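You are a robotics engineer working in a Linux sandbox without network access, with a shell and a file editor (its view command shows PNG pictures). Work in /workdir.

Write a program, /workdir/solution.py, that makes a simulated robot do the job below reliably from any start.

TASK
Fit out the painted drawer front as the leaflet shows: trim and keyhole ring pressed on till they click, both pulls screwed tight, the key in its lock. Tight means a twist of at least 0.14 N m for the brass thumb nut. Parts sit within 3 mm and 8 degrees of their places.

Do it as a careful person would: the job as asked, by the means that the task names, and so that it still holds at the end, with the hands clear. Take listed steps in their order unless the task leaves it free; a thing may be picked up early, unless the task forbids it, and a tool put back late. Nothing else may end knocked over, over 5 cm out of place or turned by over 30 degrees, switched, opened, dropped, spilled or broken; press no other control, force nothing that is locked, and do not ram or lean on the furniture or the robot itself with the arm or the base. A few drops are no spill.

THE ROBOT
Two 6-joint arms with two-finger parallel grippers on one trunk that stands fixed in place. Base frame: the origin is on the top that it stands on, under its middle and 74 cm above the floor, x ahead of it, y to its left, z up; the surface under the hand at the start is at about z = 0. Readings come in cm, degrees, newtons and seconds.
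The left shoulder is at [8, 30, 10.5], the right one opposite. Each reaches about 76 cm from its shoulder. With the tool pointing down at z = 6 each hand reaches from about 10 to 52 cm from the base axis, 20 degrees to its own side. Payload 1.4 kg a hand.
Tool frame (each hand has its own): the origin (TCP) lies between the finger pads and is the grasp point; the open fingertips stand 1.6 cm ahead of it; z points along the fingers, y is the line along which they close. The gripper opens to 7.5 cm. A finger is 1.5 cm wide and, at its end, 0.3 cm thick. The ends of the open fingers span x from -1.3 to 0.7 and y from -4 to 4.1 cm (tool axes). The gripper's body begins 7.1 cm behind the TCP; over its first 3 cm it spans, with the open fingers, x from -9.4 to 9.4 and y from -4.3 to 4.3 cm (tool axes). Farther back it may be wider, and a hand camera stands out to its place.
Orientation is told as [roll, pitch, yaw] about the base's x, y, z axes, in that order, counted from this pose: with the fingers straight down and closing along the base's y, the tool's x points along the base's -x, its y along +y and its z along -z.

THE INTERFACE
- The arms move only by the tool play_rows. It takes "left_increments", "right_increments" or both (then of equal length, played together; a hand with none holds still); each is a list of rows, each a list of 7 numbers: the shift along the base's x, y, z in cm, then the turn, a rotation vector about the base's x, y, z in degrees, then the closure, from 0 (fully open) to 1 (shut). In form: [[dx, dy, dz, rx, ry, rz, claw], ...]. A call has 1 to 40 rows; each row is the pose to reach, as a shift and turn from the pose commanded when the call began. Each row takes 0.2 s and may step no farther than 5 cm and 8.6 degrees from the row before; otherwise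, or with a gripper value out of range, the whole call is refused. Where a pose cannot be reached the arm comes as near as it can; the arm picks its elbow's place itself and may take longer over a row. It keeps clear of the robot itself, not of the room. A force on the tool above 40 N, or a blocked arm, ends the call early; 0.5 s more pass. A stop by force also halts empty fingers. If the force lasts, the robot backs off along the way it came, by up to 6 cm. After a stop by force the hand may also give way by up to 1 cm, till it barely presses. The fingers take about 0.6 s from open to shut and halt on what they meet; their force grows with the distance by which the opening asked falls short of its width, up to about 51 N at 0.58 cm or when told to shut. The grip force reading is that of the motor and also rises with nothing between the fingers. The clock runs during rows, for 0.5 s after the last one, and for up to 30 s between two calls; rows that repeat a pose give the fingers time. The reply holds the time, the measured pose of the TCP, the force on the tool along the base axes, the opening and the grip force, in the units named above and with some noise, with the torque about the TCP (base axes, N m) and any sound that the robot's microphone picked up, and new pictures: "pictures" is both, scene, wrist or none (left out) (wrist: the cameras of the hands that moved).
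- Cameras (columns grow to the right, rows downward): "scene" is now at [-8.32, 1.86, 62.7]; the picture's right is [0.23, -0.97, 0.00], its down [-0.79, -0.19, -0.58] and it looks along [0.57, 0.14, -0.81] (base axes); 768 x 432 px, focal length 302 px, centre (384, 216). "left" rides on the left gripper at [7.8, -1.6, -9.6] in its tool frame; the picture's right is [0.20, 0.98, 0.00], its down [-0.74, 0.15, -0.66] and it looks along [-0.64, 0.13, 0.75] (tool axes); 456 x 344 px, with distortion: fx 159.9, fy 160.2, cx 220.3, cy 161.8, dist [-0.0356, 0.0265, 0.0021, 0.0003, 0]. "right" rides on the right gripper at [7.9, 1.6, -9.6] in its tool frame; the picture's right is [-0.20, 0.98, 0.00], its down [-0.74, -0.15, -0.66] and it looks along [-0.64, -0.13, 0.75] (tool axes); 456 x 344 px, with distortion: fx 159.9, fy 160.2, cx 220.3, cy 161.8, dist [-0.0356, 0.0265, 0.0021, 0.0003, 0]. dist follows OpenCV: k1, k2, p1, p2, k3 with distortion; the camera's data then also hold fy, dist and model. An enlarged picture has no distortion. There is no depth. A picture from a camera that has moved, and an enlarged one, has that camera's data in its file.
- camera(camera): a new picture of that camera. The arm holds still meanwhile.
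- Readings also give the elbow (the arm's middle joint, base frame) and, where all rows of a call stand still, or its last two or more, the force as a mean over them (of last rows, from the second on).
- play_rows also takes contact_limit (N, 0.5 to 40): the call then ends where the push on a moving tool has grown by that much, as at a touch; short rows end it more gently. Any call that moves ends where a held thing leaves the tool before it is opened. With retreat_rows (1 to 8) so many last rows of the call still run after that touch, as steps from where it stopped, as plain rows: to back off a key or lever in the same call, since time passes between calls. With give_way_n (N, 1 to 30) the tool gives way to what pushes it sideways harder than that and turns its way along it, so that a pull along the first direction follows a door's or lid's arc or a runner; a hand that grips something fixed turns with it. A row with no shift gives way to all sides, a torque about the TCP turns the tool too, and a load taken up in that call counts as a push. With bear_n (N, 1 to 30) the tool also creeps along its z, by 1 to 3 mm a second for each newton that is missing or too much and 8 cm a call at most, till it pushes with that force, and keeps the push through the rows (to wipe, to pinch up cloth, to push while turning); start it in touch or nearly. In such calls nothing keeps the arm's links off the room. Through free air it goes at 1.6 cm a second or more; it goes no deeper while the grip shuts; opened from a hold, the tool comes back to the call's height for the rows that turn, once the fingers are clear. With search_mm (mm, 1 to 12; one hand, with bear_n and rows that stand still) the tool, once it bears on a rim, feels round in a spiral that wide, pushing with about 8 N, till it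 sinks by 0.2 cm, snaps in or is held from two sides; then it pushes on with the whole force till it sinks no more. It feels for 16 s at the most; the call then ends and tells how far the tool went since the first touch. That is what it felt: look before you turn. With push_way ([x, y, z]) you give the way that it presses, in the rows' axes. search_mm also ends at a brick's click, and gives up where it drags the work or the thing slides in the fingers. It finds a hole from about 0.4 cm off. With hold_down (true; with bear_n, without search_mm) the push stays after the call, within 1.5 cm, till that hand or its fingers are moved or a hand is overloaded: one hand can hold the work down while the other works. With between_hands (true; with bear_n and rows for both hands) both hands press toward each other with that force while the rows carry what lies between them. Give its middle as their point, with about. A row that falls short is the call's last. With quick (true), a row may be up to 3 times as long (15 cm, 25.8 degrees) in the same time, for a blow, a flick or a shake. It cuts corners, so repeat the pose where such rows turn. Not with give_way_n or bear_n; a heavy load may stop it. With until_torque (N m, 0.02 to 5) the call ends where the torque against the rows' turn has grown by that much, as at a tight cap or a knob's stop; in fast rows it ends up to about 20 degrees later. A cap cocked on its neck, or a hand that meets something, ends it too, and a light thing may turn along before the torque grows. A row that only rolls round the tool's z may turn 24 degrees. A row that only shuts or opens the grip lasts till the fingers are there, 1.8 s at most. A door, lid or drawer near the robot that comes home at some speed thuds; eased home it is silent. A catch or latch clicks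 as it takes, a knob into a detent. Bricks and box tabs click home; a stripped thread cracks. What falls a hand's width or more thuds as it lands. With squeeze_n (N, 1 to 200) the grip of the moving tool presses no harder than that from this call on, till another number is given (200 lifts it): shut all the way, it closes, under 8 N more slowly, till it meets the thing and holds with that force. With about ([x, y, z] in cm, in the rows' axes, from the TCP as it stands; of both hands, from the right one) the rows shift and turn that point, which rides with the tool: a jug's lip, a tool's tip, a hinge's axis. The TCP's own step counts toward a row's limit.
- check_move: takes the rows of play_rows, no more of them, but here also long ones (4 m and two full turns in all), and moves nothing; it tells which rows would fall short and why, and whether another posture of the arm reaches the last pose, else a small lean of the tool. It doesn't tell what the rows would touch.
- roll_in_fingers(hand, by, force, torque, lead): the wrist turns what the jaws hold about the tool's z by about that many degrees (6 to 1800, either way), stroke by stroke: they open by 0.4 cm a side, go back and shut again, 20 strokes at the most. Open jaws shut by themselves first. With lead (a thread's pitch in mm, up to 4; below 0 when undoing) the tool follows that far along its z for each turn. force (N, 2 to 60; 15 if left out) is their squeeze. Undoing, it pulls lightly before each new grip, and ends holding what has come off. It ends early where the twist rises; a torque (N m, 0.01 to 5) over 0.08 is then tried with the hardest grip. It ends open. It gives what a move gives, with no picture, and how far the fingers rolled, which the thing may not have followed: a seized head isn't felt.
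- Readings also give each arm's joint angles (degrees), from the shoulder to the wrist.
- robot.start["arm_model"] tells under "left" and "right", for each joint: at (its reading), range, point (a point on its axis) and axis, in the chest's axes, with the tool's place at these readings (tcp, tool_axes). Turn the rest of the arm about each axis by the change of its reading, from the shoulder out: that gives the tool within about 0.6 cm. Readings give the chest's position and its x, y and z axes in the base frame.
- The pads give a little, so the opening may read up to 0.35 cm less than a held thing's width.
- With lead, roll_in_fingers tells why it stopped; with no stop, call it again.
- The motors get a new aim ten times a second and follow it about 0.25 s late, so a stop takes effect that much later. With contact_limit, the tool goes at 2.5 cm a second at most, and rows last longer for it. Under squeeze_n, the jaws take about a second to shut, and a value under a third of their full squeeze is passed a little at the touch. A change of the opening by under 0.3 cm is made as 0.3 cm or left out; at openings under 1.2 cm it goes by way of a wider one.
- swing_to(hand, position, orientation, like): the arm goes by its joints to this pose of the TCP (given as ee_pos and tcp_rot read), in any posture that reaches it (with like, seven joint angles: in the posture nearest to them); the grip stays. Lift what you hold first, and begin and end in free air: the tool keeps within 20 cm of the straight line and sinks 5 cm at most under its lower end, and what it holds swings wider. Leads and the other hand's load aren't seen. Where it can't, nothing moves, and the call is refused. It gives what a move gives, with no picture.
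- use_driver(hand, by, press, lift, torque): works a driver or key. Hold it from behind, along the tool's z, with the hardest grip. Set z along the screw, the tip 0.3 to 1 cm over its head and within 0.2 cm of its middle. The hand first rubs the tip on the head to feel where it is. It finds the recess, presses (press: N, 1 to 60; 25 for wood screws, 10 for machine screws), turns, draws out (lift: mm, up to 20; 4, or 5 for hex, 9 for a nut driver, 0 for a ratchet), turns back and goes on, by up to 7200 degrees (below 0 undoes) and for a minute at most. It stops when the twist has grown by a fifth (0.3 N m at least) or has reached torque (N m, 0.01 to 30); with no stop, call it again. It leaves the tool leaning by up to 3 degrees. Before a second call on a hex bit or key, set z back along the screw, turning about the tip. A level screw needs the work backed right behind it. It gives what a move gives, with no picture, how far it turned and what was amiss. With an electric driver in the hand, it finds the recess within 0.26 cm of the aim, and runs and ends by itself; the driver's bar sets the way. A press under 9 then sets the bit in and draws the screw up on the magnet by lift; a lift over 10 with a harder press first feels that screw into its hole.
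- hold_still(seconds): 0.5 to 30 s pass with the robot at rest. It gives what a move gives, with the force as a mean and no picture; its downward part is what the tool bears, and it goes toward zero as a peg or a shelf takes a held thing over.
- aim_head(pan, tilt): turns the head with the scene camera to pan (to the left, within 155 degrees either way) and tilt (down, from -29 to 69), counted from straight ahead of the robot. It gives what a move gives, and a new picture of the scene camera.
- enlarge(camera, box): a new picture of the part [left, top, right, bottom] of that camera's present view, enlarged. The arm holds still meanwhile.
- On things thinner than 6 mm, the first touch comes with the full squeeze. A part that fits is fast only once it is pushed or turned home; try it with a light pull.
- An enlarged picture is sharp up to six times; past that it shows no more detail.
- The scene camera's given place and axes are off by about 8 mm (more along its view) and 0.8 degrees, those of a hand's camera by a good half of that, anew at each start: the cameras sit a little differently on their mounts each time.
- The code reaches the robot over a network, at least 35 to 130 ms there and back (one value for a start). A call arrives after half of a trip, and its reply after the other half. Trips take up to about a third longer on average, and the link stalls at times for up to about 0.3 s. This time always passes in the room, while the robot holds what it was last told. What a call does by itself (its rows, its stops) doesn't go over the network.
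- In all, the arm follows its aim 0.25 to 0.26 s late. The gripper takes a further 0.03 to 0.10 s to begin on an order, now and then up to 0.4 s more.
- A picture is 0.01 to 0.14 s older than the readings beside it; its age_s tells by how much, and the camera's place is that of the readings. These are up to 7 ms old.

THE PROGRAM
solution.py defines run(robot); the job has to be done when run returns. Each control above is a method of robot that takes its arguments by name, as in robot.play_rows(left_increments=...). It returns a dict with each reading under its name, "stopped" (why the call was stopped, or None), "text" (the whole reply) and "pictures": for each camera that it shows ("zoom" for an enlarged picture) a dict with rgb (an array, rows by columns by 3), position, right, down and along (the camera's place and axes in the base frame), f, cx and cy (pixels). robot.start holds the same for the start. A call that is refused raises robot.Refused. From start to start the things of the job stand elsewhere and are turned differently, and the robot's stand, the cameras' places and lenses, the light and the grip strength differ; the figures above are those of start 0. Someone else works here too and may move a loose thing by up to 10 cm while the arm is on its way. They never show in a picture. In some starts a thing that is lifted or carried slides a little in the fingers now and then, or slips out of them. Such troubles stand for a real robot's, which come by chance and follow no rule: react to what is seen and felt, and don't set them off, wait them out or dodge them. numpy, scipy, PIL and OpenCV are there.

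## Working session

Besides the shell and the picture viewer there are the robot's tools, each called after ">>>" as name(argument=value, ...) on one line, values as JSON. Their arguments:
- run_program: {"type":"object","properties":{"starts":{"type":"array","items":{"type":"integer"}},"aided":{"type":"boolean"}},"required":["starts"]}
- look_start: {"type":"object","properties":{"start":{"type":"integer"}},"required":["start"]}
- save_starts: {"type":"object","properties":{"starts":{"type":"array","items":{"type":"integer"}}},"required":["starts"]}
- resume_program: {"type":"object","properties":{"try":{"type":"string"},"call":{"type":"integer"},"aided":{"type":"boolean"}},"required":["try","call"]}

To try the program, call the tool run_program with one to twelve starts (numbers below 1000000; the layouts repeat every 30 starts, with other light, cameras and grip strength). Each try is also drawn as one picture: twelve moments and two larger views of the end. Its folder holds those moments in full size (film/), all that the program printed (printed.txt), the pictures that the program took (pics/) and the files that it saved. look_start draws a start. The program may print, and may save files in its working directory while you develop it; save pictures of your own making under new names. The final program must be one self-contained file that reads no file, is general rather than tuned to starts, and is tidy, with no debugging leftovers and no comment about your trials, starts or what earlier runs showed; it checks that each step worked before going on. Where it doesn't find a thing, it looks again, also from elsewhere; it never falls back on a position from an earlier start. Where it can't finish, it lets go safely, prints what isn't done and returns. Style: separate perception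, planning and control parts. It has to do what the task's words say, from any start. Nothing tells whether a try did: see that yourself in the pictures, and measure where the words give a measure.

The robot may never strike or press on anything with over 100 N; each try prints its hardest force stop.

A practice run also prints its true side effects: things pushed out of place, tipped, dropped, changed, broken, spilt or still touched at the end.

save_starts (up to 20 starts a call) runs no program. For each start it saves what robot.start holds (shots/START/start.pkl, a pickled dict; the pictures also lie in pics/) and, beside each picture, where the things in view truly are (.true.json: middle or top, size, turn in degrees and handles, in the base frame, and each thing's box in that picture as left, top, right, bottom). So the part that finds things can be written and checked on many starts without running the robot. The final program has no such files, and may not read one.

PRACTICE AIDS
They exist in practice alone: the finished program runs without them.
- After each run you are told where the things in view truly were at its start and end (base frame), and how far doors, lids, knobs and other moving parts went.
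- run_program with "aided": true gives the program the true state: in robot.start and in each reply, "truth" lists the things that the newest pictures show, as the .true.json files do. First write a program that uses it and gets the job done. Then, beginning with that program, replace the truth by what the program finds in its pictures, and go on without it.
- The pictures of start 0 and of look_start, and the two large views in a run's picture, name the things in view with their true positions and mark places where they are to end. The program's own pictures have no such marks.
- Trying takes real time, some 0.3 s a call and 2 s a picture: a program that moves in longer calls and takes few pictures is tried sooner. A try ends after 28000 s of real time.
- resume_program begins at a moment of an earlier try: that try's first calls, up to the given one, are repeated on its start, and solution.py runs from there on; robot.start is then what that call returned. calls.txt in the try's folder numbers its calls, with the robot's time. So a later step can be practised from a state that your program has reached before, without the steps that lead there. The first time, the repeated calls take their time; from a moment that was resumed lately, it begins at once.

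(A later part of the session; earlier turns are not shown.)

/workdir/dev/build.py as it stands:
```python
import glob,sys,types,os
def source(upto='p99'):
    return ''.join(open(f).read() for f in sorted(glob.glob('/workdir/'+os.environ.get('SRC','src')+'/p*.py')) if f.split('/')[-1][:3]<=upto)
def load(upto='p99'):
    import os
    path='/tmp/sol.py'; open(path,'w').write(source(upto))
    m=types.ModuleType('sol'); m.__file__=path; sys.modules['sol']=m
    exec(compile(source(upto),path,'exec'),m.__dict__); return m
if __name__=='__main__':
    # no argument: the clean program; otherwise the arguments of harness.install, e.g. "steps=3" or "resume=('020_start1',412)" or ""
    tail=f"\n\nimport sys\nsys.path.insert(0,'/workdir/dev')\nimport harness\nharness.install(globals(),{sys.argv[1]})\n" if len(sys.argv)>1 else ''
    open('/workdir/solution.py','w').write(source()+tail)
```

```bash
cd /workdir/dev && cat drop.py; cat drop_plan.txt; cat harness.py | head -150
```

```text
"""Practice only: opens the fingers at chosen moments, to try the recovery."""
import numpy as np, sys, os
PLAN={}   # start -> list of (letter, mode), taken in order when that kind is taken
def plan_for(start):
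    return eval(open('/workdir/dev/drop_plan.txt').read()).get(start,'')
def patch(G,say):
    start=int(os.getcwd().split('start')[-1].split('_')[0]); rng=np.random.default_rng(start)
    todo=[(w[0],w[1]) for w in plan_for(start).split()]; K=dict(zip('LSRlrgPBNK',G['LEAFLET_ORDER'])); st={}
    take,play=G['Hand'].take,G['Arm'].play
    def take2(s,part,move):
        st.clear(); job=next((t for t in todo if K[t[0]] is part.kind),None)
        if job and move.seat is not None or job and job[1] in 'lt':
            st.update(hand=s,job=job,mode=job[1])
            if job[1]=='-': todo.remove(job); st.clear()
        return take(s,part,move)
    def play2(s,steps,openings=None,free=False,**k):
        if not st or not st['hand'].held or s is not st['hand'].arm: return play(s,steps,openings,free,**k)
        names={sys._getframe(i).f_code.co_name for i in range(1,6)}; mode=st['mode']
        if mode=='l': n=max(1,sum(x[2]<2.5 for x in steps))
        elif mode in 'ts' and 'swing' in names: n=int(rng.integers(1,len(steps)+1)) if mode=='t' or rng.random()<.5 else 1
        elif mode=='a' and 'alight' in names: n=int(rng.integers(max(1,len(steps)-3),len(steps)+1))
        else: return play(s,steps,openings,free,**k)
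        hand=st['hand']; todo.remove(st['job']); st.clear()
        play(s,steps[:n],None,True)
        if mode=='s':
            axis=hand.held_pose()[:3,1]*rng.choice([-1,1])
            play(s,[np.r_[0,0,0,axis*a] for a in np.linspace(0,55,9)[1:]],None,True)
        say('DROP',mode,hand.held.kind.name,hand.held_pose()[:3,3])
        g=s.gap()+(2.5 if mode=='s' else 1.0)
        play(s,[np.zeros(6)]*3,[g]*3,True)
        if mode=='s':
            play(s,[np.r_[0,0,0,-axis*a] for a in np.linspace(0,55,9)[1:]],None,True)
        play(s,[np.zeros(6)]*3,[0]*3,True)
        return 'the held thing left the tool'
    G['Hand'].take=take2; G['Arm'].play=play2
def replayed(G,folder,CUR):
    """Plays the recorded drops back, by the call numbers in the trace."""
    import re
    drops={int(n)-(1+(m=='s')):m for n,m in re.findall(r'(\d+) +\d+ +\d+ DROP (\w)',open(folder+'/trace.txt').read())}
    play=G['Arm'].play
    def play2(s,steps,openings=None,free=False,**k):
        if CUR['r'].n not in drops: return play(s,steps,openings,free,**k)
        for _ in range(3+2*(drops[CUR['r'].n]=='s')): play(s,[np.zeros(6)],[0],True)
        return 'the held thing left the tool'
    G['Arm'].play=play2
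{30:'Kl', 31:'Kl', 32:'Kt', 33:'Kt', 34:'Ka', 35:'Kl Kt', 36:'Kt Ka', 37:'Ls', 38:'Ss Ss', 39:'Ls Ss', 40:'Ss Ss',
41: 'Rt Pa Bt Na Kl',
42: 'Ra lt gl Pt Nt Kt',
43: 'Rl ra gt Bl Nl Ka',
44: 'St ga Pl Ba Na Kl',
45: 'Lt Rt la Nt N- Na Kt',
46: 'Sa Ra rt gt Pt Bt Ka',
47: 'La Rl ga Pa Nl N- Nt Kl',
48: 'Ss Rt Ba B- Bt Na Kt',
49: 'Sl lt gl Pt Nt N- Na Ka',
62: 'Ll Ra gt Pl Bl Nt Kl',
66: 'Ss rl ga Ba Nl N- Na Kt'}
"""Tracing, checkpoints and replay for development runs. install(globals(), ...) wraps the program."""
import pickle, time, sys, io, os, traceback, resource, functools, glob
import numpy as np, cv2
np.set_printoptions(precision=2,suppress=True,linewidth=200)
class Rec:
    def __init__(s,robot,n=0):
        s.r=robot; s.start=robot.start; s.Refused=robot.Refused; s.n=n; s.f=open('log.pkl','wb'); s.t=robot.start.get('t',0); s.deadline=1e99
        pickle.dump((0,'start',{},robot.start),s.f)
    def __getattr__(s,name):
        f=getattr(s.r,name)
        def g(**k):
            t=time.time(); s.n+=1
            if t>s.deadline: raise Done
            try: o=f(**k)
            except s.Refused as e:
                pickle.dump((s.n,name,k,{'refused':str(e)}),s.f); raise
            c={a:b for a,b in o.items() if a!='text'}; c['_wall']=time.time()-t
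            c['pictures']={a:{x:y for x,y in b.items() if x!='rgb'} for a,b in o.get('pictures',{}).items()}
            pickle.dump((s.n,name,k,c),s.f); s.f.flush(); s.t=o.get('t',s.t)
            return o
        return g
def read_log(folder):
    out=[]
    with open(folder+'/log.pkl','rb') as f:
        while True:
            try: out.append(pickle.load(f))
            except Exception: return out
@functools.lru_cache(None)
def picture_files(folder):
    L=read_log(folder); calls=[e[0] for e in L[1:] if e[3].get('pictures')]
    files=sorted((f for f in glob.glob(folder+'/pics/*.png') if not os.path.basename(f).startswith('000')),key=lambda f:int(os.path.basename(f).split('_')[0]))
    return dict(zip(calls[::-1],files[::-1])) if len(files)>len(calls)+3 else dict(zip(calls,files))
def registry(G):
    R={'KEY_IN_HOLDER':G['KEY_IN_HOLDER']}
    for k in G['LEAFLET_ORDER']:
        R['kind '+k.name]=k
        for i,s in enumerate(k.seats): R[f'seat {k.name} {i}']=s
    for n,v in G.items():
        if isinstance(v,type) and v.__module__==G['Job'].__module__: R['class '+n]=v
    return R
def freeze(G,job,path):
    R={id(v):n for n,v in registry(G).items()}; R[id(job.head.link.robot)]='robot'; R[id(job.bench.made)]='made'
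    def enc(o,memo):
        if id(o) in R: return ('ref',R[id(o)])
        if id(o) in memo: return ('old',memo[id(o)])
        if id(type(o)) in R:
            memo[id(o)]=i=len(memo); return ('obj',i,R[id(type(o))],{k:enc(v,memo) for k,v in vars(o).items() if k not in('smooth','widened')})
        if isinstance(o,dict) and 'text' not in o: return ('dict',{k:enc(v,memo) for k,v in o.items()})
        if isinstance(o,list): return ('list',[enc(v,memo) for v in o])
        return ('raw',o)
    pickle.dump(enc(job,{}),open(path,'wb'))
def thaw(G,path,robot):
    R=registry(G); R['robot']=robot; R['made']={}; memo={}
    def dec(e):
        if e[0]=='ref': return R[e[1]]
        if e[0]=='old': return memo[e[1]]
        if e[0]=='obj':
            o=memo[e[1]]=object.__new__(R[e[2]]); o.__dict__.update({k:dec(v) for k,v in e[3].items()})
            if e[2]=='class Relief': o.widened={}
            return o
        if e[0]=='dict': return {k:dec(v) for k,v in e[1].items()}
        if e[0]=='list': return [dec(v) for v in e[1]]
        return e[1]
    return dec(pickle.load(open(path,'rb')))
def trace(G,rec,out,checkpoints=True):
    t0=time.time(); sb=G['step_between']; last={}
    def say(*a): print(f'{rec.n:4d} {rec.t:6.0f} {time.time()-t0:5.0f}',*a,file=out,flush=True)
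    def P(T): return f"{T[:3,3]} y{G['yaw_of'](T):.0f} t{G['tilt_of'](T):.0f}"
    def tool(T): return f"{T[:3,3]} y{G['yaw_of'](T@G['make_pose'](G['FINGERS_DOWN'])):.0f} l{180-G['tilt_of'](T):.0f}"
    def part(p): return f'{p.kind.name} {P(p.pose)} q{p.quality:.2f}'
    def wrap(cls,name,after=None,before=None):
        owner=G[cls] if cls else None; f=getattr(owner,name) if cls else G[name]
        @functools.wraps(f)
        def g(*a,**k):
            b=before(*a,**k) if before else None
            r=f(*a,**k)
            if after: after(r,b,*a,**k)
            return r
        setattr(owner,name,g) if cls else G.__setitem__(name,g)
    def F(arm): return f"F{np.array(arm.read('contact_force'))} M{np.array(arm.read('moment'))} gap{arm.gap()} g{arm.read('grasp_force')} s{arm.strain()}"
    wrap(None,'fit_shape',lambda r,b,*a,**k: last.update(fit=r))
    wrap('Head','find_kit',lambda r,b,s: say('kit',P(r),'m%.2f'%last['fit'].match))
    wrap('Head','overview',lambda r,b,*a: say('overview m%.2f'%last['fit'].match,r[1].size))
    wrap(None,'find_leaflet',lambda r,b,v: say('leaflet',P(r)))
    wrap(None,'survey',lambda r,b,bench,*a,**k: say('survey:',*['\n       '+part(p) for p in bench.loose() if p not in b],'\n       lost:',[p.kind.name for p in b if p not in bench.parts],'known',len(bench.loose())),lambda bench,*a,**k: list(bench.parts))
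    wrap('Arm','calibrate',lambda r,b,s,*a: say('calibrate',s.side,s.mount[:3,3],'m%.2f'%last['fit'].match))
    wrap('Arm','sighting',lambda r,b,*a: last.setdefault('ms',[]).append('%.2f'%r.match))
    wrap('ArmErrors','loosen',None,lambda s: say('  LOOSEN'))
    wrap('Arm','locate',lambda r,b,s,*a: last.update(loc=f"loc{sb(b,s.pose())} m"+'/'.join(last.pop('ms'))+('' if r else ' LOST')),lambda s,*a: s.pose())
    wrap('Hand','look',lambda r,b,s,points=None: points is None and say('  look',last['loc']))
    wrap('Hand','measure',lambda r,b,s,p: say('  measure',last['loc'],'->',part(r[0]),'d',sb(p.pose,r[0].pose)))
    wrap('Hand','watch',lambda r,b,s,goal=None: say('  watch',last['loc'],'dH',sb(s.arm.pose()@b,s.held_pose()),'m%.2f/%.2f/%.2f'%(last['grip1'],last.pop('grip5',0),last.pop('grip10',0)),*(['err',sb(goal,s.held_pose())] if goal is not None else [])),lambda s,*a: s.grip)
    wrap('Hand','travel',lambda r,b,s,q: say(' travel',s.arm.side,tool(s.arm.pose()),'miss',sb(s.arm.errors.true_pose(q),s.arm.pose())[:3],'%.0fs'%(rec.t-b)),lambda *a: rec.t)
    wrap('Job','plan',lambda m,b,s,p: say('plan',part(p),m.side,'cost %.1f'%m.cost+(' aside %.2f'%m.aside if m.aside else ''),'take',tool(m.tool()),'->','seat' if m.seat is not None else 'STOP',P(m.goal),tool(m.goal@m.grasp),'%.1fs'%(time.process_time()-b)),lambda *a: time.process_time())
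    wrap('Job','search_near',None,lambda s,p: say('search_near',p))
    wrap('Arm','set_gap',lambda r,b,s,g: say('  set_gap %.2f'%g,tool(s.pose()),F(s)))
    wrap('Arm','press',lambda r,b,s,f: say('  press',f,'clicked',s.link.clicked,sb(b,s.pose())[:3],F(s)),lambda s,f: s.pose())
    wrap('Fitter','sink',lambda r,b,s,d: say('  sink',sb(s.goal,s.hand.held_pose()),F(s.arm)))
    wrap('Arm','descend',lambda r,b,s,T: say('  descend',r,'miss',sb(T,s.pose())[:3],F(s)))
    wrap('Fitter','take_over',None,lambda s: say('TAKE OVER')); wrap('NutTurner','take_over',None,lambda s: say('TAKE OVER'))
    wrap('Arm','wriggle',lambda r,b,s,d: say('  wriggle',sb(b,s.pose()),F(s)),lambda s,d: s.pose())
    wrap('Arm','is_kept_from',lambda r,b,s,T,o: say('  kept_from',r,s.side,tool(T)))
    wrap('Hand','drag',lambda r,b,s,p,m: say('DRAGGED',tool(s.arm.pose())))
    wrap('Fitter','press_again',None,lambda *a: say('PRESS AGAIN'))
    wrap('Hand','back_off',None,lambda s: say('BACK OFF',s.arm.side,F(s.arm)))
    wrap('Arm','roll',lambda r,b,s,poses,o,**k: say('  roll',len(poses),'%.1f'%o,k,'miss',sb(poses[-1],s.pose()),F(s),r and 'STOPPED '+r[:60]))
    wrap('Arm','follow',lambda r,b,s,poses: say('  follow %.0f'%sb(poses[0],poses[-1])[5],sb(b,s.pose()),F(s)),lambda s,*a: s.pose())
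    wrap('NutTurner','tighten',lambda r,b,s: say('  tighten',r,'idle %.2f'%s.idle,'span',s.span))
    wrap('Hand','fit_grip',lambda r,b,s,v,g,l,t: last.update({f'grip{t}':r.match}))
    wrap('Fitter','heed_touch',lambda r,b,s: say('  heed',sb(b,s.hand.held_pose())),lambda s: s.hand.held_pose())
    wrap('NutTurner','height',lambda r,b,s: say('  height %.3f'%r,'m%.2f'%last['fit'].match,last['loc']))
    def heard(r,b,s,control,**k):
        if r.get('heard') or r.get('stopped'): say('   HEARD',r.get('heard'),(r.get('stopped') or '')[:150])
    wrap('Link','call',heard)
    def begin(job,kind):
        say('=====',kind.name,'cpu %.0f rss %.0f'%(time.process_time(),resource.getrusage(0).ru_maxrss/1e3))
        if checkpoints: freeze(G,job,f'job_{rec.n}.pkl')
    wrap('Job','fit_one',None,begin)
    init=G['Setback'].__init__
    def raised(s,*a): init(s,*a); say('SETBACK',*a)
    G['Setback'].__init__=raised
    return say
def install(G,resume=None,steps=None,quiet=True,only=None,wall=None,extra=None):
    real=G['run']
    def run(robot):
        cv2.setNumThreads(1)
        rec=Rec(robot,resume[1] if resume else 0); out=open('trace.txt','w'); say=trace(G,rec,out); count=[0]
        if quiet: G['print']=lambda *a: (say('PRINT',*a), count.__setitem__(0,count[0]+1) if a[0].startswith('Setback') else print(*a))
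        if steps:
            f=G['Job'].fit_one; done=[0]
            def limited(s,k):
                if done[0]>=steps: raise G['Unfinished']('the trial ends here')
                done[0]+=1; f(s,k)
            G['Job'].fit_one=limited
        t0=time.time()
        if extra: __import__(extra).patch(G,say)
        if wall:
            rec.deadline=t0+wall+420
            f2=G['Job'].carry
            def timed(s,k):
                if time.time()-t0>wall: raise G['Unfinished']('the trial ends here')
                return f2(s,k)
            G['Job'].carry=timed
        start=int(os.getcwd().split('start')[-1].split('_')[0]) if only else 0
        if only and start in only:
            K=dict(zip('LSRlrgPBNK',G['LEAFLET_ORDER']))
            search=G['Finder'].search; now=['']
            G['Finder'].search=lambda s,kinds,*a: search(s,[G['KEY']] if now[0]=='K' and len(kinds)>1 else kinds,*a)
            def some(job):
                left=''; job.take_stock()
```

```bash
cd /workdir/dev && head -40 stock_test.py; echo ------; head -30 find_test.py; echo -----; head -30 odd_test.py
```

```text
"""records the surveys of take_stock in recorded runs (needs the code of that run) -> /tmp/surveys/*.pkl"""
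import sys,os; sys.path.insert(0,'/workdir/dev')
from hd import *
import harness, sol
G=vars(sol); os.makedirs('/workdir/pics/surveys',exist_ok=True)
def record(name,until=10**9):
    folder='/workdir/runs/'+name.replace('_','_start'); r=harness.Replay(folder,0,until); _s=sol.survey
    def survey(bench,view,robot,doubted=()):
        d=dict(rgb=cv2.imencode('.png',view.rgb)[1],f=view.focal,c=view.centre,pose=view.pose,robot=[([(p.points,p.material,p.normal,p.level,p.weight) for p in s.pieces],T) for s,T in robot],
               parts=[(p.kind.name,p.pose,p.quality,p.seat is not None,p in doubted) for p in bench.parts],leaflet=[(p.points,p.material,p.normal,p.level,p.weight) for p in bench.leaflet])
        pickle.dump(d,open(f'/workdir/pics/surveys/{name}_{r.n}.pkl','wb')); return _s(bench,view,robot,doubted)
    sol.survey=survey; sol.print=lambda *a:None
    try: Job(r).take_stock()
    except harness.Done: pass
    sol.survey=_s
def load_survey(key):
    d=pickle.load(open(f'/workdir/pics/surveys/{key}.pkl','rb')); K={k.name:k for k in LEAFLET_ORDER}
    v=View(cv2.imdecode(d['rgb'],1),d['f'],d['c'],d['pose']); robot=[(Shape([Piece(*p) for p in ps]),T) for ps,T in d['robot']]
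    b=Bench(); b.leaflet=[Piece(*p) for p in d['leaflet']]; b.parts=[]; doubted=[]
    for n,T,q,seated,dbt in d['parts']:
        k=K[n]; b.parts.append(Part(k,T,q,seat=min(k.seats,key=lambda s:np.linalg.norm(s[:3,3]-T[:3,3])) if seated else None))
        if dbt: doubted.append(b.parts[-1])
    return b,v,robot,doubted
if __name__=='__main__':
    for n in sys.argv[1:]: record(n)
------
"""runs the finder on recorded surveys with an empty bench and compares with the truth"""
from stock_test import *
from plan_test import nominal
WORDS={'long':LONG_MOULDING,'short':SHORT_MOULDING,'rosette':ROSETTE,'left carved':LEAVES[0],'right carved':LEAVES[1],'ring':RING,'plate':PLATE,'bail':BAIL,'nut':NUT}
N_,R_=NUT,ROSETTE
EXTRA={0:[(R_,23,-27,42)],1:[(N_,16,-35,0),(R_,22,-34,0)],2:[(N_,17,-40,0),(R_,24,-32,30)],5:[(N_,24,-38,0)],11:[(N_,17,-37,120),(N_,16,-42,0)],12:[(N_,25,-27,90),(N_,15,-35,0)],
 14:[(N_,22,-27,0),(N_,19,-44,90),(N_,-12,40,0)],16:[(N_,17,-35,0),(R_,22,-28,0),(RING,21,37,0)],17:[(N_,20,-45,90),(N_,14.6,-35,0),(R_,23,-31,40)]}
def truths(s):
    k,th=truth_of(s); T=[]
    for t in th:
        kind=next((v for w,v in WORDS.items() if w in t['name']),None); c=np.array(t['centre'])-k
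        if kind and abs(c[1])<55 and not any(kind is a and np.linalg.norm(c-b)<1 for a,b,_ in T): T.append((kind,c,t['tilt']))
    for kind,x,y,t in EXTRA.get(s,[]): T.append((kind,np.array([x,y,-1.]),t))
    return T,[(p.kind,p.middle(),0) for p in nominal() if p.kind is not KEY and not(p.kind is RING and s==16)]
def test(key,detail=False):
    b,v,robot,_=load_survey(key); b.parts=[p for p in b.parts if p.kind is KEY or p.kind.shape.radius>2 and p.quality>.6]; t=time.process_time(); survey(b,v,robot); t=time.process_time()-t
    T,N=truths(int(key.split('_')[1])); hidden=Drawing(v,robot).ids>0; out=[]; good=[]
    for p in b.loose():
        if p.kind is KEY: continue
        m=[x for x in T+N if x[0] is p.kind and np.linalg.norm((x[1]-p.middle())[:2])<1.3]
        d=f'{p.kind.name.split()[-1][:5]}({p.middle()[0]:.0f},{p.middle()[1]:.0f})t{tilt_of(p.pose):.0f}q{p.quality:.2f}'
        if not m: out.append('?'+d)
        elif abs(m[0][2]-tilt_of(p.pose))>20: out.append(f'tilt{m[0][2]}:'+d)
        else: good.append(p.quality)
    for kind,c,tilt in T+[n for n in N if n[0] is RING and not any(x[0] is RING for x in T)]:
        px=v.project(c)
        if v.inside(px,25 if kind.shape.radius<2 else 100) and not hidden[int(px[1]),int(px[0])] and v.scale(c)>(9 if kind.shape.radius<9 else 1e9) and not any(p.kind is kind and np.linalg.norm((c-p.middle())[:2])<1.3 for p in b.loose()):
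            out.append(f"{'MISS' if any(c is x[1] for x in T) else 'miss'}:{kind.name.split()[-1][:5]}({c[0]:.0f},{c[1]:.0f})")
    if out: print(key[4:],f'{t:.0f}s ok{len(good)}',*out,flush=True)
if __name__=='__main__':
-----
import sys; sys.path.insert(0,'/workdir/dev')
from plan_test import *
def scan(kx,ky,kind,places,tilts,yaws=range(0,360,30)):
    b=Bench(); b.parts=[]; b.leaflet=moved(leaflet_pieces(),flat_pose(24.7,0,TABLE_LEVEL))
    for p in nominal():
        if LEAFLET_ORDER.index(p.kind)<LEAFLET_ORDER.index(kind): p.seat=p.pose=b.free_seats(p.kind)[0]
        if p.kind is not kind: b.parts.append(p)
    sp=spaces_for(kx,ky,b,[]); t=time.time(); pl=MovePlanner(kind,b.free_seats(kind),sp); H={s:x.linkage.pose(PARKED) for s,x in sp.items()}
    for x,y in places:
        for tilt in tilts:
            z=float(b.relief().height(np.array([x,y,0.]))); out=[]
            for yaw in (yaws if tilt%180 else [0]):
                P=lay(kind,x,y,z,yaw,tilt); P=shifted(P,np.r_[(np.array([x,y,0])-Part(kind,P).middle())[:2],0])
                m=pl.best(P,[],H); out.append(f"{m.cost:.0f}"+('' if not np.isfinite(m.cost) else ('s' if m.seat is not None else f"t{tilt_of(m.goal):.0f}")+f"l{lean(m.tool()):.0f}"))
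            print(kx,ky,kind.name[:5],(x,y),tilt,' '.join(out))
if __name__=='__main__':
    for kx,ky in ((29.2,22),(29.2,12)): scan(kx,ky,NUT,[(0,45),(15,45),(22,45),(27.6,43.5),(24.7,27)],(0,90,120))
```

```bash
cd /workdir/dev && tail -8 find_test.py; ls ../pics/surveys | wc -l; ls ../pics/surveys | head -80 | tr '\n' ' '; sed -n 150,200p harness.py
```

```text
    from multiprocessing import Pool
    cv2.setNumThreads(1)
    import io,contextlib
    def run(k):
        s=io.StringIO()
        with contextlib.redirect_stdout(s): test(k)
        return s.getvalue()
    print(''.join(Pool(2).map(run,keys,1)),end='')
49
020_0_7.pkl 020_11_16.pkl 020_11_22.pkl 020_11_28.pkl 020_11_7.pkl 020_12_9.pkl 020_14_18.pkl 020_14_24.pkl 020_14_30.pkl 020_14_9.pkl 020_16_16.pkl 020_16_22.pkl 020_16_28.pkl 020_16_7.pkl 020_17_105.pkl 020_17_18.pkl 020_17_24.pkl 020_17_30.pkl 020_17_36.pkl 020_17_46.pkl 020_17_52.pkl 020_17_58.pkl 020_17_64.pkl 020_17_71.pkl 020_17_77.pkl 020_17_85.pkl 020_17_9.pkl 020_17_93.pkl 020_17_99.pkl 020_1_18.pkl 020_1_24.pkl 020_1_30.pkl 020_1_9.pkl 020_2_16.pkl 020_2_22.pkl 020_2_28.pkl 020_2_7.pkl 020_4_18.pkl 020_4_24.pkl 020_4_30.pkl 020_4_9.pkl 020_5_21.pkl 020_5_27.pkl 020_5_33.pkl 020_5_39.pkl 020_5_49.pkl 020_5_55.pkl 020_5_61.pkl 020_5_9.pkl                 left=''; job.take_stock()
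                for c in only[start]:
                    if now[0]!=c and c in 'gPBNK': job.memorise_board()
                    now[0]=c
                    try: job.fit_one(K[c])
                    except G['Unfinished'] as e: say('UNFINISHED',e); left+=c
                job.withdraw(); print('left:',left)
            G['Job'].run=some
        try:
            if resume: thaw(G,f'/workdir/runs/{resume[0]}/job_{resume[1]}.pkl',rec).run()
            else: real(rec)
        except Done: say('CUT OFF'); print('cut off')
        except Exception:
            say(traceback.format_exc()); print(traceback.format_exc()[-500:])
        print('setbacks',count[0],'t %.0f'%rec.t,'calls',rec.n,'cpu %.0f rss %.0f'%(time.process_time(),resource.getrusage(0).ru_maxrss/1e3))
    G['run']=run
class Done(BaseException): pass
class Replay:
    """Answers the program's calls from a recorded try."""
    class Refused(Exception): pass
    def __init__(s,folder,n=0,until=10**9):
        s.folder=folder; L=read_log(folder); s.start=L[0][3]; s.log={e[0]:e for e in L}; s.n=n; s.t=0; s.until=until
    def __getattr__(s,name):
        def g(**k):
            s.n+=1
            if s.n>s.until or s.n not in s.log: raise Done
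            _,n,k0,o=s.log[s.n]
            if n!=name: print('diverged',s.n,n,name); raise Done
            if 'refused' in o: raise s.Refused(o['refused'])
            o=dict(o,text=''); s.t=o.get('t',s.t)
            o['pictures']={c:dict(p,rgb=cv2.imread(picture_files(s.folder)[s.n])[...,::-1].copy()) for c,p in o['pictures'].items()}
            return o
        return g
```

```bash
cd /workdir && cat src/p35*.py
```

```text
# ======================================================================================
# Perception: finding the kit and its loose parts
# ======================================================================================

# The tones of the parts' materials, how widely they scatter, and the materials that have them.
LOOKS = [((0.28, 1.0, 2.35), (0.07, 0.22, 0.17), ("brass", "brass_face", "bore", "gold", "orange")),
         ((0.29, 0.41, 2.05), (0.06, 0.1, 0.17), ("walnut", "walnut_side")),
         ((-0.7, -0.18, 2.3), (0.2, 0.2, 0.18), ("teal", "teal_side")),
         ((0.0, 0.03, 2.43), (0.04, 0.09, 0.15), MIRRORING)]
LOOK_OF = np.array([next((i for i, look in enumerate(LOOKS) if name in look[2]), -1) for name in MATERIALS])
KEY_LOOK = LOOK_OF[MATERIALS.index("key")]
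SAY_OF = np.array([{"key_face": 0.3, "key_rim": 0.5}.get(name, 1) for name in MATERIALS], np.float32)
GROUND_SCATTER = np.array([0.035, 0.08, 0.13], np.float32)
SEARCHED = rectangle(28, 52, (6, 0))


def within(points, outline):
    return np.all((points[..., :2] > outline.min(axis=0)) & (points[..., :2] < outline.max(axis=0)), axis=-1)


def socket_of(kind, pose):
    """The holder or the lock, if this is the key and it stands there."""
    return next((socket for socket in KEY_SOCKETS
                 if kind is KEY and tilt_of(pose) < 45 and np.linalg.norm((pose - socket)[:2, 3]) < 0.8), None)


def in_holder(kind, pose):
    return socket_of(kind, pose) is KEY_IN_HOLDER


def is_astray(kind, pose):
    """Whether a part lies on the board, but not in one of its places."""
    return within(pose[:3, 3], BOARD_OUTLINE) and not any(kind.is_on(pose, seat) for seat in kind.seats)


def could_lie(kind, pose):
    """Away from the board, the key lies flat or stands on the rim of its bow."""
    unpropped = pose[2, 3] < SHEET_LEVEL + 1 and (abs(pose[2, 0]) > 0.93 or abs(pose[2, 0]) < 0.2 and pose[2, 2] > 0.1)
    return within(pose[:3, 3], SEARCHED) and (kind is not KEY or unpropped or within(pose[:3, 3], BOARD_OUTLINE * [1.3, 1.1]))


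def leeway(kind, pose):
    """The covariance of the pose of a part that is believed to rest so."""
    if socket_of(kind, pose) is not None:
        rise, tilt = (0.02, 3) if in_holder(kind, pose) else (0.15, 1.5)
        return spread(np.array([0.03, 0.03, rise]), np.array([tilt, tilt, 10]), lever=Z_AXIS)
    if kind is KEY:
        tilt = 3 if abs(pose[2, 0]) > 0.99 else 15
        return spread(np.array([0.5, 0.5, 0.15]), np.array([tilt, tilt, 10]), lever=KEY_BOW / 2 * pose[:3, 2])
    propped = is_astray(kind, pose) and apply(pose, kind.shape.points)[:, 2].min() > 0.3
    tilt = 8 if propped or tilt_of(pose) > 5 else 3
    return spread(np.array([0.5, 0.5, 0.4 if propped else 0.15]), np.array([tilt, tilt, 10]))


def find_kit(view):
    """The fit of the kit to a view given in the base frame, by way of the board's paint."""
    cell, half = 0.5, 140
    places = np.dstack([*(np.indices((2 * half, 2 * half)) - half) * cell + [[[30]], [[0]]],
                        np.full((2 * half, 2 * half), -TABLE_LEVEL)])
    pixels = view.project(places)
    warmth = tones(view.sample(pixels))[..., :2].sum(axis=2)
    painted = (warmth > np.median(warmth) + 0.7) & view.inside(pixels)
    guesses = []
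    for yaw in range(-45, 46, 3):
        stencil = np.zeros((121, 121), np.float32)
        corners = apply(flat_pose(0, 0, 0, yaw), at_height(BOARD_OUTLINE, 0))[:, 1::-1] / cell + 60
        cv2.fillPoly(stencil, [np.round(corners).astype(np.int32)], 1)
        stencil = 2 * stencil - cv2.dilate(stencil, np.ones((9, 9)))
        cover = cv2.filter2D(painted.astype(np.float32), -1, stencil, borderType=cv2.BORDER_CONSTANT)
        guesses.append((cover.max(), flat_pose(*places.reshape(-1, 3)[cover.argmax()], yaw)))
    guess = max(guesses, key=lambda guess: guess[0])[1]
    return fit_shape([view], KIT, guess, spread(np.array([1.5, 1.5, 0.8]), np.array([0.8, 0.8, 2])), 9, enough=0.8, tries=12)


def find_leaflet(view):
    """The pose of the leaflet that stands behind the sheet, by the brightness of its margin."""
    along, ends = np.linspace(0.05, 0.95, 10), np.ones(10)
    shares, widths = np.r_[along, along, ends, 0 * ends], np.r_[ends, -ends, 2 * along - 1, 2 * along - 1]
    outward = leaflet_points(np.repeat([0, 0, 1, -1], 10) / 60, np.repeat([1, -1, 0, 0], 10) / 42)
    places = np.array(list(itertools.product(np.arange(23.5, 36, 0.4), np.arange(-25, 25, 0.5), [TABLE_LEVEL])))
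    guesses = []
    for yaw in range(-10, 11, 2):
        inner, outer = (view.project(places[:, None] + apply(flat_pose(0, 0, 0, yaw), leaflet_points(shares, widths) + side * outward))
                        for side in SIGNS[::-1])
        steps = np.clip(tones(view.sample(inner))[..., 2] - tones(view.sample(outer))[..., 2], -0.1, 0.1)
        scores = (steps * view.inside(outer)).sum(axis=1)
        guesses.append((scores.max(), flat_pose(*places[scores.argmax()], yaw)))
    return max(guesses, key=lambda guess: guess[0])[1]


def smooth_field(places, values, scatter, usual):
    """A polynomial function of place through most of the usual values, which stays level beyond them."""
    places = np.clip(places[:, :2], places[usual, :2].min(axis=0), places[usual, :2].max(axis=0))
    x, y = ((places - places[usual].mean(axis=0)) / (places[usual].std(axis=0) + 2)).T.astype(np.float32)
    terms = np.stack([np.ones_like(x), x, y, x * x, x * y, y * y, x ** 3, x ** 4], axis=1)
    middle, some = np.median(values[usual], axis=0), np.flatnonzero(usual)[::usual.sum() // 2000 + 1]
    factors = np.zeros((8, 3))
    for width in (8, 5, 3, 2, 1.5, 1.5):
        misses = (values[some] - middle - terms[some] @ factors) / (scatter * width)
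        weighted = terms[some] / (1 + (misses ** 2).sum(axis=1, keepdims=True)) ** 2
        factors = np.linalg.solve(weighted.T @ terms[some] + 2 * np.eye(8), weighted.T @ (values[some] - middle))
    return middle + terms @ factors.astype(np.float32)


class Finder:
    """Finds the parts that a view shows besides the known scenery and the bodies of the robot."""

    def __init__(self, view, scenery, relief, robot):
        self.view, self.scenery, self.relief, self.robot = view, [(scenery, np.eye(4))], relief, robot
        self.coarse = coarse = view.halved() if view.focal > 250 else view
        drawing = Drawing(coarse, self.scenery + robot)
        materials, self.levels = drawing.material_map(), drawing.level_map()
        self.places = coarse.on_level(np.dstack(np.indices(materials.shape)[::-1]) + 0.5, self.levels[..., None])
        tone = tones(coarse.smooth)
        sheet = materials == MATERIALS.index("sheet")
        if sheet.sum() > 200:
            tone += tones(COLOURS["sheet"]) - np.median(tone[sheet], axis=0)
        self.table = materials == MATERIALS.index("table")
        self.strangeness = np.full(materials.shape, np.nan, np.float32)
        for name in (*GROUNDS, "ply_edge", "block_side", "paint_side"):
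            shown = materials == MATERIALS.index(name)
            usual = within(self.places[shown], rectangle(24, 49, (3, 0)))
            if usual.sum() > 30:
                expected = smooth_field(self.places[shown], tone[shown], GROUND_SCATTER, usual)
                self.strangeness[shown] = np.linalg.norm((tone[shown] - expected) / GROUND_SCATTER, axis=1)
        unlike = np.array([np.linalg.norm((tone - np.float32(mean)) / np.float32(scatter), axis=2) for mean, scatter, _ in LOOKS])
        glaring = tone[..., 2] > LOOKS[KEY_LOOK][0][2]
        unlike[KEY_LOOK, glaring] = np.linalg.norm((tone[glaring] - LOOKS[KEY_LOOK][0])[:, :2] / LOOKS[KEY_LOOK][1][:2], axis=1)
        odds = np.nan_to_num(np.minimum(self.strangeness, 4.0) - unlike)
        on_parts = np.minimum(unlike[:KEY_LOOK].min(axis=0), 4.0) - unlike[KEY_LOOK]
        odds[KEY_LOOK] = np.where(LOOK_OF[materials] >= 0, on_parts, cv2.dilate(odds[KEY_LOOK], np.ones((3, 3))))
        self.odds = np.clip(odds / 1.5, -1, 1)
        borders = cv2.morphologyEx(materials, cv2.MORPH_GRADIENT, np.ones((3, 3))) > 0
        self.odds[:, borders] *= 0.45

    def compare(self, earlier, covered):
        """On the board, brass hardly stands out by its colour; so there it goes by the changes since an earlier view
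        from the same spot, except where the covered bodies are."""
        tone, pixels, earlier = tones(self.coarse.smooth), earlier.project(self.places) / 2, earlier.halved()
        tone -= cv2.blur(np.clip(tone - tones(earlier.sample(pixels)), -0.1, 0.1), (45, 45))
        change = np.min([np.linalg.norm((tone - tones(earlier.sample(pixels + step))) / GROUND_SCATTER, axis=2)
                         for step in itertools.product((-0.8, 0, 0.8), repeat=2)], axis=0)
        hidden = cv2.dilate((Drawing(self.coarse, covered).ids > 0).astype(np.uint8), np.ones((5, 5)))
        board = within(self.places, BOARD_OUTLINE) & (self.levels >= 0) & (hidden == 0)
        self.odds[:, board] = np.clip(change[board] - 1.5, -1, 1)

    def clutter(self):
        """A relief of the foreign things on the table, whose height is guessed."""
        pixels = self.coarse.project(Relief.places())
        foreign = self.coarse.sample(pixels, (self.table & (self.strangeness > 2.5)).astype(np.uint8)) * self.coarse.inside(pixels)
        foreign = cv2.morphologyEx(foreign, cv2.MORPH_OPEN, Relief.brush(0.9))
        foreign = cv2.morphologyEx(foreign, cv2.MORPH_CLOSE, np.ones((31, 31)))
        relief = Relief()
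        relief.heights += 4 * foreign
        return relief

    def stencils(self, kind, pose):
        """The corner of a window round the part, and for each look the pixels in it that would have it."""
        low, high = self.coarse.window(apply(pose, kind.shape.corners), 1)
        materials = Drawing(self.coarse.cropped(low, high), [(kind.shape, pose)]).material_map()
        looks = LOOK_OF[materials]
        return low, [(look, (looks == look) * SAY_OF[materials]) for look in np.unique(looks) if look >= 0]

    def support(self, kind, pose, reach):
        """The best shift of the part within the reach, the pixels that then speak for it, and its area."""
        low, stencils = self.stencils(kind, pose)
        if not stencils:
            return np.zeros(2), 0, 1
        first = np.maximum(low - reach, 0)
        last = low + stencils[0][1].shape[::-1] + reach
        window = np.s_[first[1]:last[1], first[0]:last[0]]
        odds = self.odds[(slice(None), *window)]
        higher = self.levels[window] > apply(pose, kind.shape.points)[:, 2].min() + 0.5
        least = np.where(higher, -0.15, -1).astype(np.float32)
        shared = odds[[look for look, _ in stencils]].max(axis=0)
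        votes = sum(cv2.matchTemplate(np.maximum((odds[look] + shared) / 2, least), stencil, cv2.TM_CCORR)
                    for look, stencil in stencils)
        _, most, _, corner = cv2.minMaxLoc(votes)
        return first + corner - low, most, sum(stencil.sum() for _, stencil in stencils)

    def guesses(self, kind, rows, columns):
        """The likeliest poses of a kind of part on a blob of pixels."""
        pixels, level = np.c_[columns, rows] + 0.5, self.levels[rows, columns].min()
        places = self.coarse.on_level(pixels, level + 0.7)
        middle, centre = places.mean(axis=0), (kind.shape.low + kind.shape.high) / 2
        along = np.linalg.eigh(np.cov(places[:, :2].T))[1][:, 1]
        reach = np.maximum(np.ptp(pixels, axis=0) / 2, 2.2 * (kind is KEY) * self.coarse.scale(middle)).astype(int) + 3
        best, step = [], 30 if max(kind.shape.high - kind.shape.low) < 4 else 10 if kind is KEY else 15
        for tilt, roll in itertools.product(kind.rests, kind.rolls):
            found = []
            for yaw in np.arange(0, 360 / (kind.symmetry if tilt % 180 == 0 else 1), step):
                turns = [np.degrees(np.arctan2(along[1], along[0])) + yaw, tilt, roll]
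                axes = Rotation.from_euler("ZYZ", turns, degrees=True).as_matrix()
                height = level - ((kind.shape.points - centre) @ axes[2]).min()
                pose = make_pose(axes, self.coarse.on_level(pixels.mean(axis=0), height) - axes @ centre)
                shift, votes, area = self.support(kind, pose, reach)
                if area > 6 * len(pixels) and kind is not KEY:
                    break
                target = self.coarse.on_level(pixels.mean(axis=0) + shift, height)
                found.append((votes / self.coarse.scale(middle) ** 2, votes / area, make_pose(axes, target - axes @ centre)))
            best += sorted(found, key=lambda guess: -guess[0])[:1 + (tilt % 180 > 0) if kind.spins > 1 else 4]
        return best

    def counted_off(self, kind, pose):
        """A moulding's beads all look alike: shifts it by as many of them as puts its ends where the picture shows them."""
        beads, shifts = round(2 * kind.shape.high[1]), np.arange(-4, 5) * BEAD_PITCH
        middles = np.outer(np.arange(beads + 8) - (beads + 7) / 2, BEAD_PITCH * Y_AXIS)
        places = apply(pose, middles[:, None] + box_points((-0.35, -0.2, 0.1), (0.35, 0.2, 1.0)))
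        pixels = self.coarse.project(places)
        odds = self.coarse.sample(pixels, self.odds[:2].max(axis=0)) * self.coarse.inside(pixels)
        sums = np.convolve(odds.reshape(-1, 4, 2).min(axis=2).mean(axis=1), np.ones(beads), "valid")
        return pose @ flat_pose(0, shifts[np.argmax(sums - 0.25 * np.abs(shifts))], 0)

    def fitted(self, kind, pose, expected=False):
        """The part of this kind that fits best near the pose. If it isn't expected there, its colours must fit too."""
        if kind is KEY and tilt_of(pose) < 30 and socket_of(kind, pose) is None:
            return Part(kind, pose, 0.0)
        width = 0.7 * self.view.scale(pose[:3, 3])
        view = self.view.cropped(*self.view.window(apply(pose, kind.shape.corners), width + 12))
        fit = fit_shape([view], kind.shape, pose, leeway(kind, pose), width, self.scenery, self.robot,
                        SURE_QUALITY if expected else 0, 12 if kind is KEY else 5)
        if kind in MOULDINGS:
            fit.pose = self.counted_off(kind, fit.pose)
        _, votes, area = self.support(kind, fit.pose, 0)
        quality = fit.match * (1 if expected else min(1, max(votes, 0) / area / 0.6))
        return Part(kind, fit.pose, quality, max(votes, 1) * (max(fit.match, 0.01) / self.coarse.scale(pose[:3, 3])) ** 2)

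    def refitted(self, part):
        """The part as this picture shows it, if it still lies about where it was believed to."""
        socket = socket_of(part.kind, part.pose)
        if socket is not None:
            return max((self.fitted(KEY, pose, True) for pose in turns_of(socket, 8)[:4]), key=lambda fit: fit.quality)
        best = self.fitted(part.kind, part.pose, True)
        while LEAST_QUALITY < best.quality < 0.85:
            better = self.fitted(part.kind, best.pose, True)
            if better.quality < best.quality + 0.03:
                break
            best = better
        return best

    def tumbled(self, part):
        """The best fit of a small round part about where it was seen, whichever way up it lies."""
        shape = part.kind.shape
        turns = [rotation(yaw * Z_AXIS) @ rotation(tilt * Y_AXIS)
                 for tilt in part.kind.rests for yaw in range(0, 360 if tilt else 1, 30)]
        poses = [make_pose(axes, part.middle() - axes @ (shape.low + shape.high) / 2) for axes in turns]
        fits = [self.refitted(Part(part.kind, landing)) for pose in poses for landing in self.landings(part.kind, pose)]
        return max(fits, key=lambda fit: fit.quality, default=part)

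    def landings(self, kind, pose):
        """Where, along the line of sight, a part may have come to rest: on things, or over the pegs of a seat."""
        poses = self.relief.landings(kind.shape, pose, pose[:3, 3] - self.view.pose[:3, 3])
        seats = [raised(seat, height) for seat in kind.seats if kind is not KEY for height in (0.1, kind.entry - 0.1)]
        return poses + [seat for seat in seats if np.abs(kind.hole_offsets(pose, seat)[:, :2]).max() < 1.2]

    def explain(self, kinds, rows, columns):
        """The parts that could make a blob, the likeliest first."""
        guesses = [(*guess, kind) for kind in kinds for guess in self.guesses(kind, rows, columns)
                   if guess[1] > 0.15 and could_lie(kind, guess[2])]
        most = max((guess[0] for guess in guesses), default=0)
        parts = [self.fitted(kind, landing) for area, _, pose, kind in guesses if area > 0.55 * most
                 for landing in self.landings(kind, pose)]
        parts = [part for part in parts
                 if part.quality > LEAST_QUALITY and self.view.shows(part.outline()) and could_lie(part.kind, part.pose)]
        return sorted(parts, key=lambda part: -part.evidence)

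    def strike_out(self, part, blobs):
        drawn = Drawing(self.coarse, [(part.kind.shape, part.pose)]).ids > 0
        about = cv2.dilate(drawn.astype(np.uint8), np.ones((5, 5))) > 0
        self.odds[:, drawn], self.strangeness[about], blobs[about] = 0, 0, 0

    def search(self, kinds, expected=()):
        """For each thing in view that may be one of these kinds of part, the ways to explain it."""
        looks = list({LOOK_OF[MATERIALS.index(piece.material)] for kind in kinds for piece in kind.shape.pieces} - {-1})
        blobs = ((self.odds[looks].max(axis=0) > 0.5) & within(self.places, SEARCHED)).astype(np.uint8)
        blobs = cv2.morphologyEx(cv2.morphologyEx(blobs, cv2.MORPH_CLOSE, np.ones((3, 3))), cv2.MORPH_OPEN, np.ones((3, 3)))
        refits = [self.refitted(part) for part in expected]
        things = [[part] for part in refits if part.is_sure()]
        for thing in things:
            self.strike_out(thing[0], blobs)
        for _ in range(60):
            count, labels, sizes, middles = cv2.connectedComponentsWithStats(blobs)
            areas = [size / self.coarse.scale(self.places[int(row), int(column)]) ** 2
                     for size, (column, row) in zip(sizes[1:, cv2.CC_STAT_AREA], middles[1:])]
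            if count < 2 or max(areas) < 1.0:
                break
            rows, columns = np.nonzero(labels == 1 + np.argmax(areas))
            parts = self.explain(kinds, rows, columns)
            if parts:
                things.append(parts)
                self.strike_out(parts[0], blobs)
            else:
                blobs[rows, columns] = 0
        for part in refits:
            same = [thing for thing in things if np.linalg.norm(thing[0].middle() - part.middle()) < 1.5]
            if not same:
                things.append([part])
            elif part.quality > LEAST_QUALITY and not part.is_sure():
                same[0][:] = sorted([*same[0], part], key=lambda other: -other.evidence)
        return things


def survey(bench, view, robot, doubted=(), earlier=None):
    """Adds to the bench the parts that the view shows, and looks anew at those in doubt.

    `earlier` may give a view from the same spot, and the parts that had been fitted by then.
    """
    kinds = [kind for kind in LEAFLET_ORDER if kind is not KEY and bench.free_seats(kind)] or [KEY]
    hidden = (Drawing(view, robot).ids > 0).astype(np.uint8)
    plain = [part for part in bench.loose() if view.shows(part.outline()) and view.scale(part.middle()) > 10
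             and view.sample(view.project(part.outline()[None]), hidden).mean() < 0.2]
    expected = [part for part in bench.loose() if part in doubted or part in plain and part.quality < SURE_QUALITY]
    finder = Finder(view, bench.scenery(expected), bench.relief(expected), robot)
    if earlier:
        newer = [part for part in bench.parts if part not in earlier[1] + expected]
        finder.compare(earlier[0], robot + [(part.kind.shape, part.pose) for part in newer])
    if KEY in kinds and all(part in expected for part in bench.loose(KEY)):
        expected += [part for part in (Part(KEY, socket) for socket in KEY_SOCKETS) if view.shows(part.outline())]
    bench.revise(finder.search(kinds, expected), expected)
    return finder
```

```bash
cd /workdir/dev && sed -n 29,34p find_test.py; K=$(ls ../pics/surveys | sed 's/.pkl//' | awk 'NR%2==1'); time python3 find_test.py $K 2>&1 | cut -c1-220
```

```text
    if out: print(key[4:],f'{t:.0f}s ok{len(good)}',*out,flush=True)
if __name__=='__main__':
    keys=sys.argv[1:] or sorted((os.path.basename(f)[:-4] for f in glob.glob('/workdir/pics/surveys/*.pkl')),key=lambda k:[int(x) for x in k.split('_')])
    from multiprocessing import Pool
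    cv2.setNumThreads(1)
    import io,contextlib
0_7 9s ok18 tilt90:nut(-1,44)t124q0.85
11_22 5s ok12 ?nut(-7,38)t85q0.42
11_7 8s ok17 MISS:bail(-1,34)
14_30 1s ok12 ?ring(18,44)t95q0.56
16_28 3s ok13 ?roset(24,43)t176q0.62
17_24 5s ok12 ?nut(-8,39)t129q0.36
17_52 5s ok13 ?ring(19,-44)t89q0.82
17_64 4s ok14 tilt90:nut(23,44)t1q0.59
17_77 5s ok13 ?nut(-7,35)t124q0.31
17_99 2s ok11 ?roset(8,-50)t178q0.41 ?roset(4,-50)t177q0.38 ?ring(2,-7)t44q0.33
1_24 4s ok11 ?nut(-7,39)t123q0.38
1_9 11s ok17 MISS:bail(-1,34)
2_7 9s ok17 tilt90:nut(15,44)t123q0.82
4_24 6s ok12 ?nut(-7,39)t89q0.42
4_9 9s ok15 MISS:leaf(8,38)
5_27 4s ok12 ?mould(21,-34)t4q0.53
5_55 6s ok9 ?ring(-15,-40)t54q0.37 ?nut(-7,-39)t121q0.35 ?roset(8,-50)t93q0.30 MISS:nut(24,-38)
real	1m6.735s
user	2m8.714s
sys	0m0.213s
```

```bash
cd /workdir && cat > dev/drop_plan.txt <<'E'
{67:'Ls Ss', 68:'L- Ls Ss', 69:'Ss Ss Rt', 70:'gt Pt Bt Kt', 71:'ga Pa Ba Na Ka', 72:'gl Bt Nt Kl', 73:'ga Ba Na Kt', 74:'gt ga Kl Kt', 75:'Pl Bl Na Na Ka', 76:'La Sa St Kl', 77:'Lt Ls lt rt Ka'}
E
cp -r src src_029 && python3 dev/build.py "only={67:'LLSS',68:'LLSS',69:'SSRRRR',70:'lrgPPBBK',71:'lrgPPBBNK',72:'gPPBBNNK',73:'lrgPPBBNK',74:'lrgK',75:'gPPBBNNK',76:'LLSSK',77:'LLlrgK'},wall=4000,extra='drop'" && tail -5 solution.py
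```

```text
import sys
sys.path.insert(0,'/workdir/dev')
import harness
harness.install(globals(),only={67:'LLSS',68:'LLSS',69:'SSRRRR',70:'lrgPPBBK',71:'lrgPPBBNK',72:'gPPBBNNK',73:'lrgPPBBNK',74:'lrgK',75:'gPPBBNNK',76:'LLSSK',77:'LLlrgK'},wall=4000,extra='drop')
```

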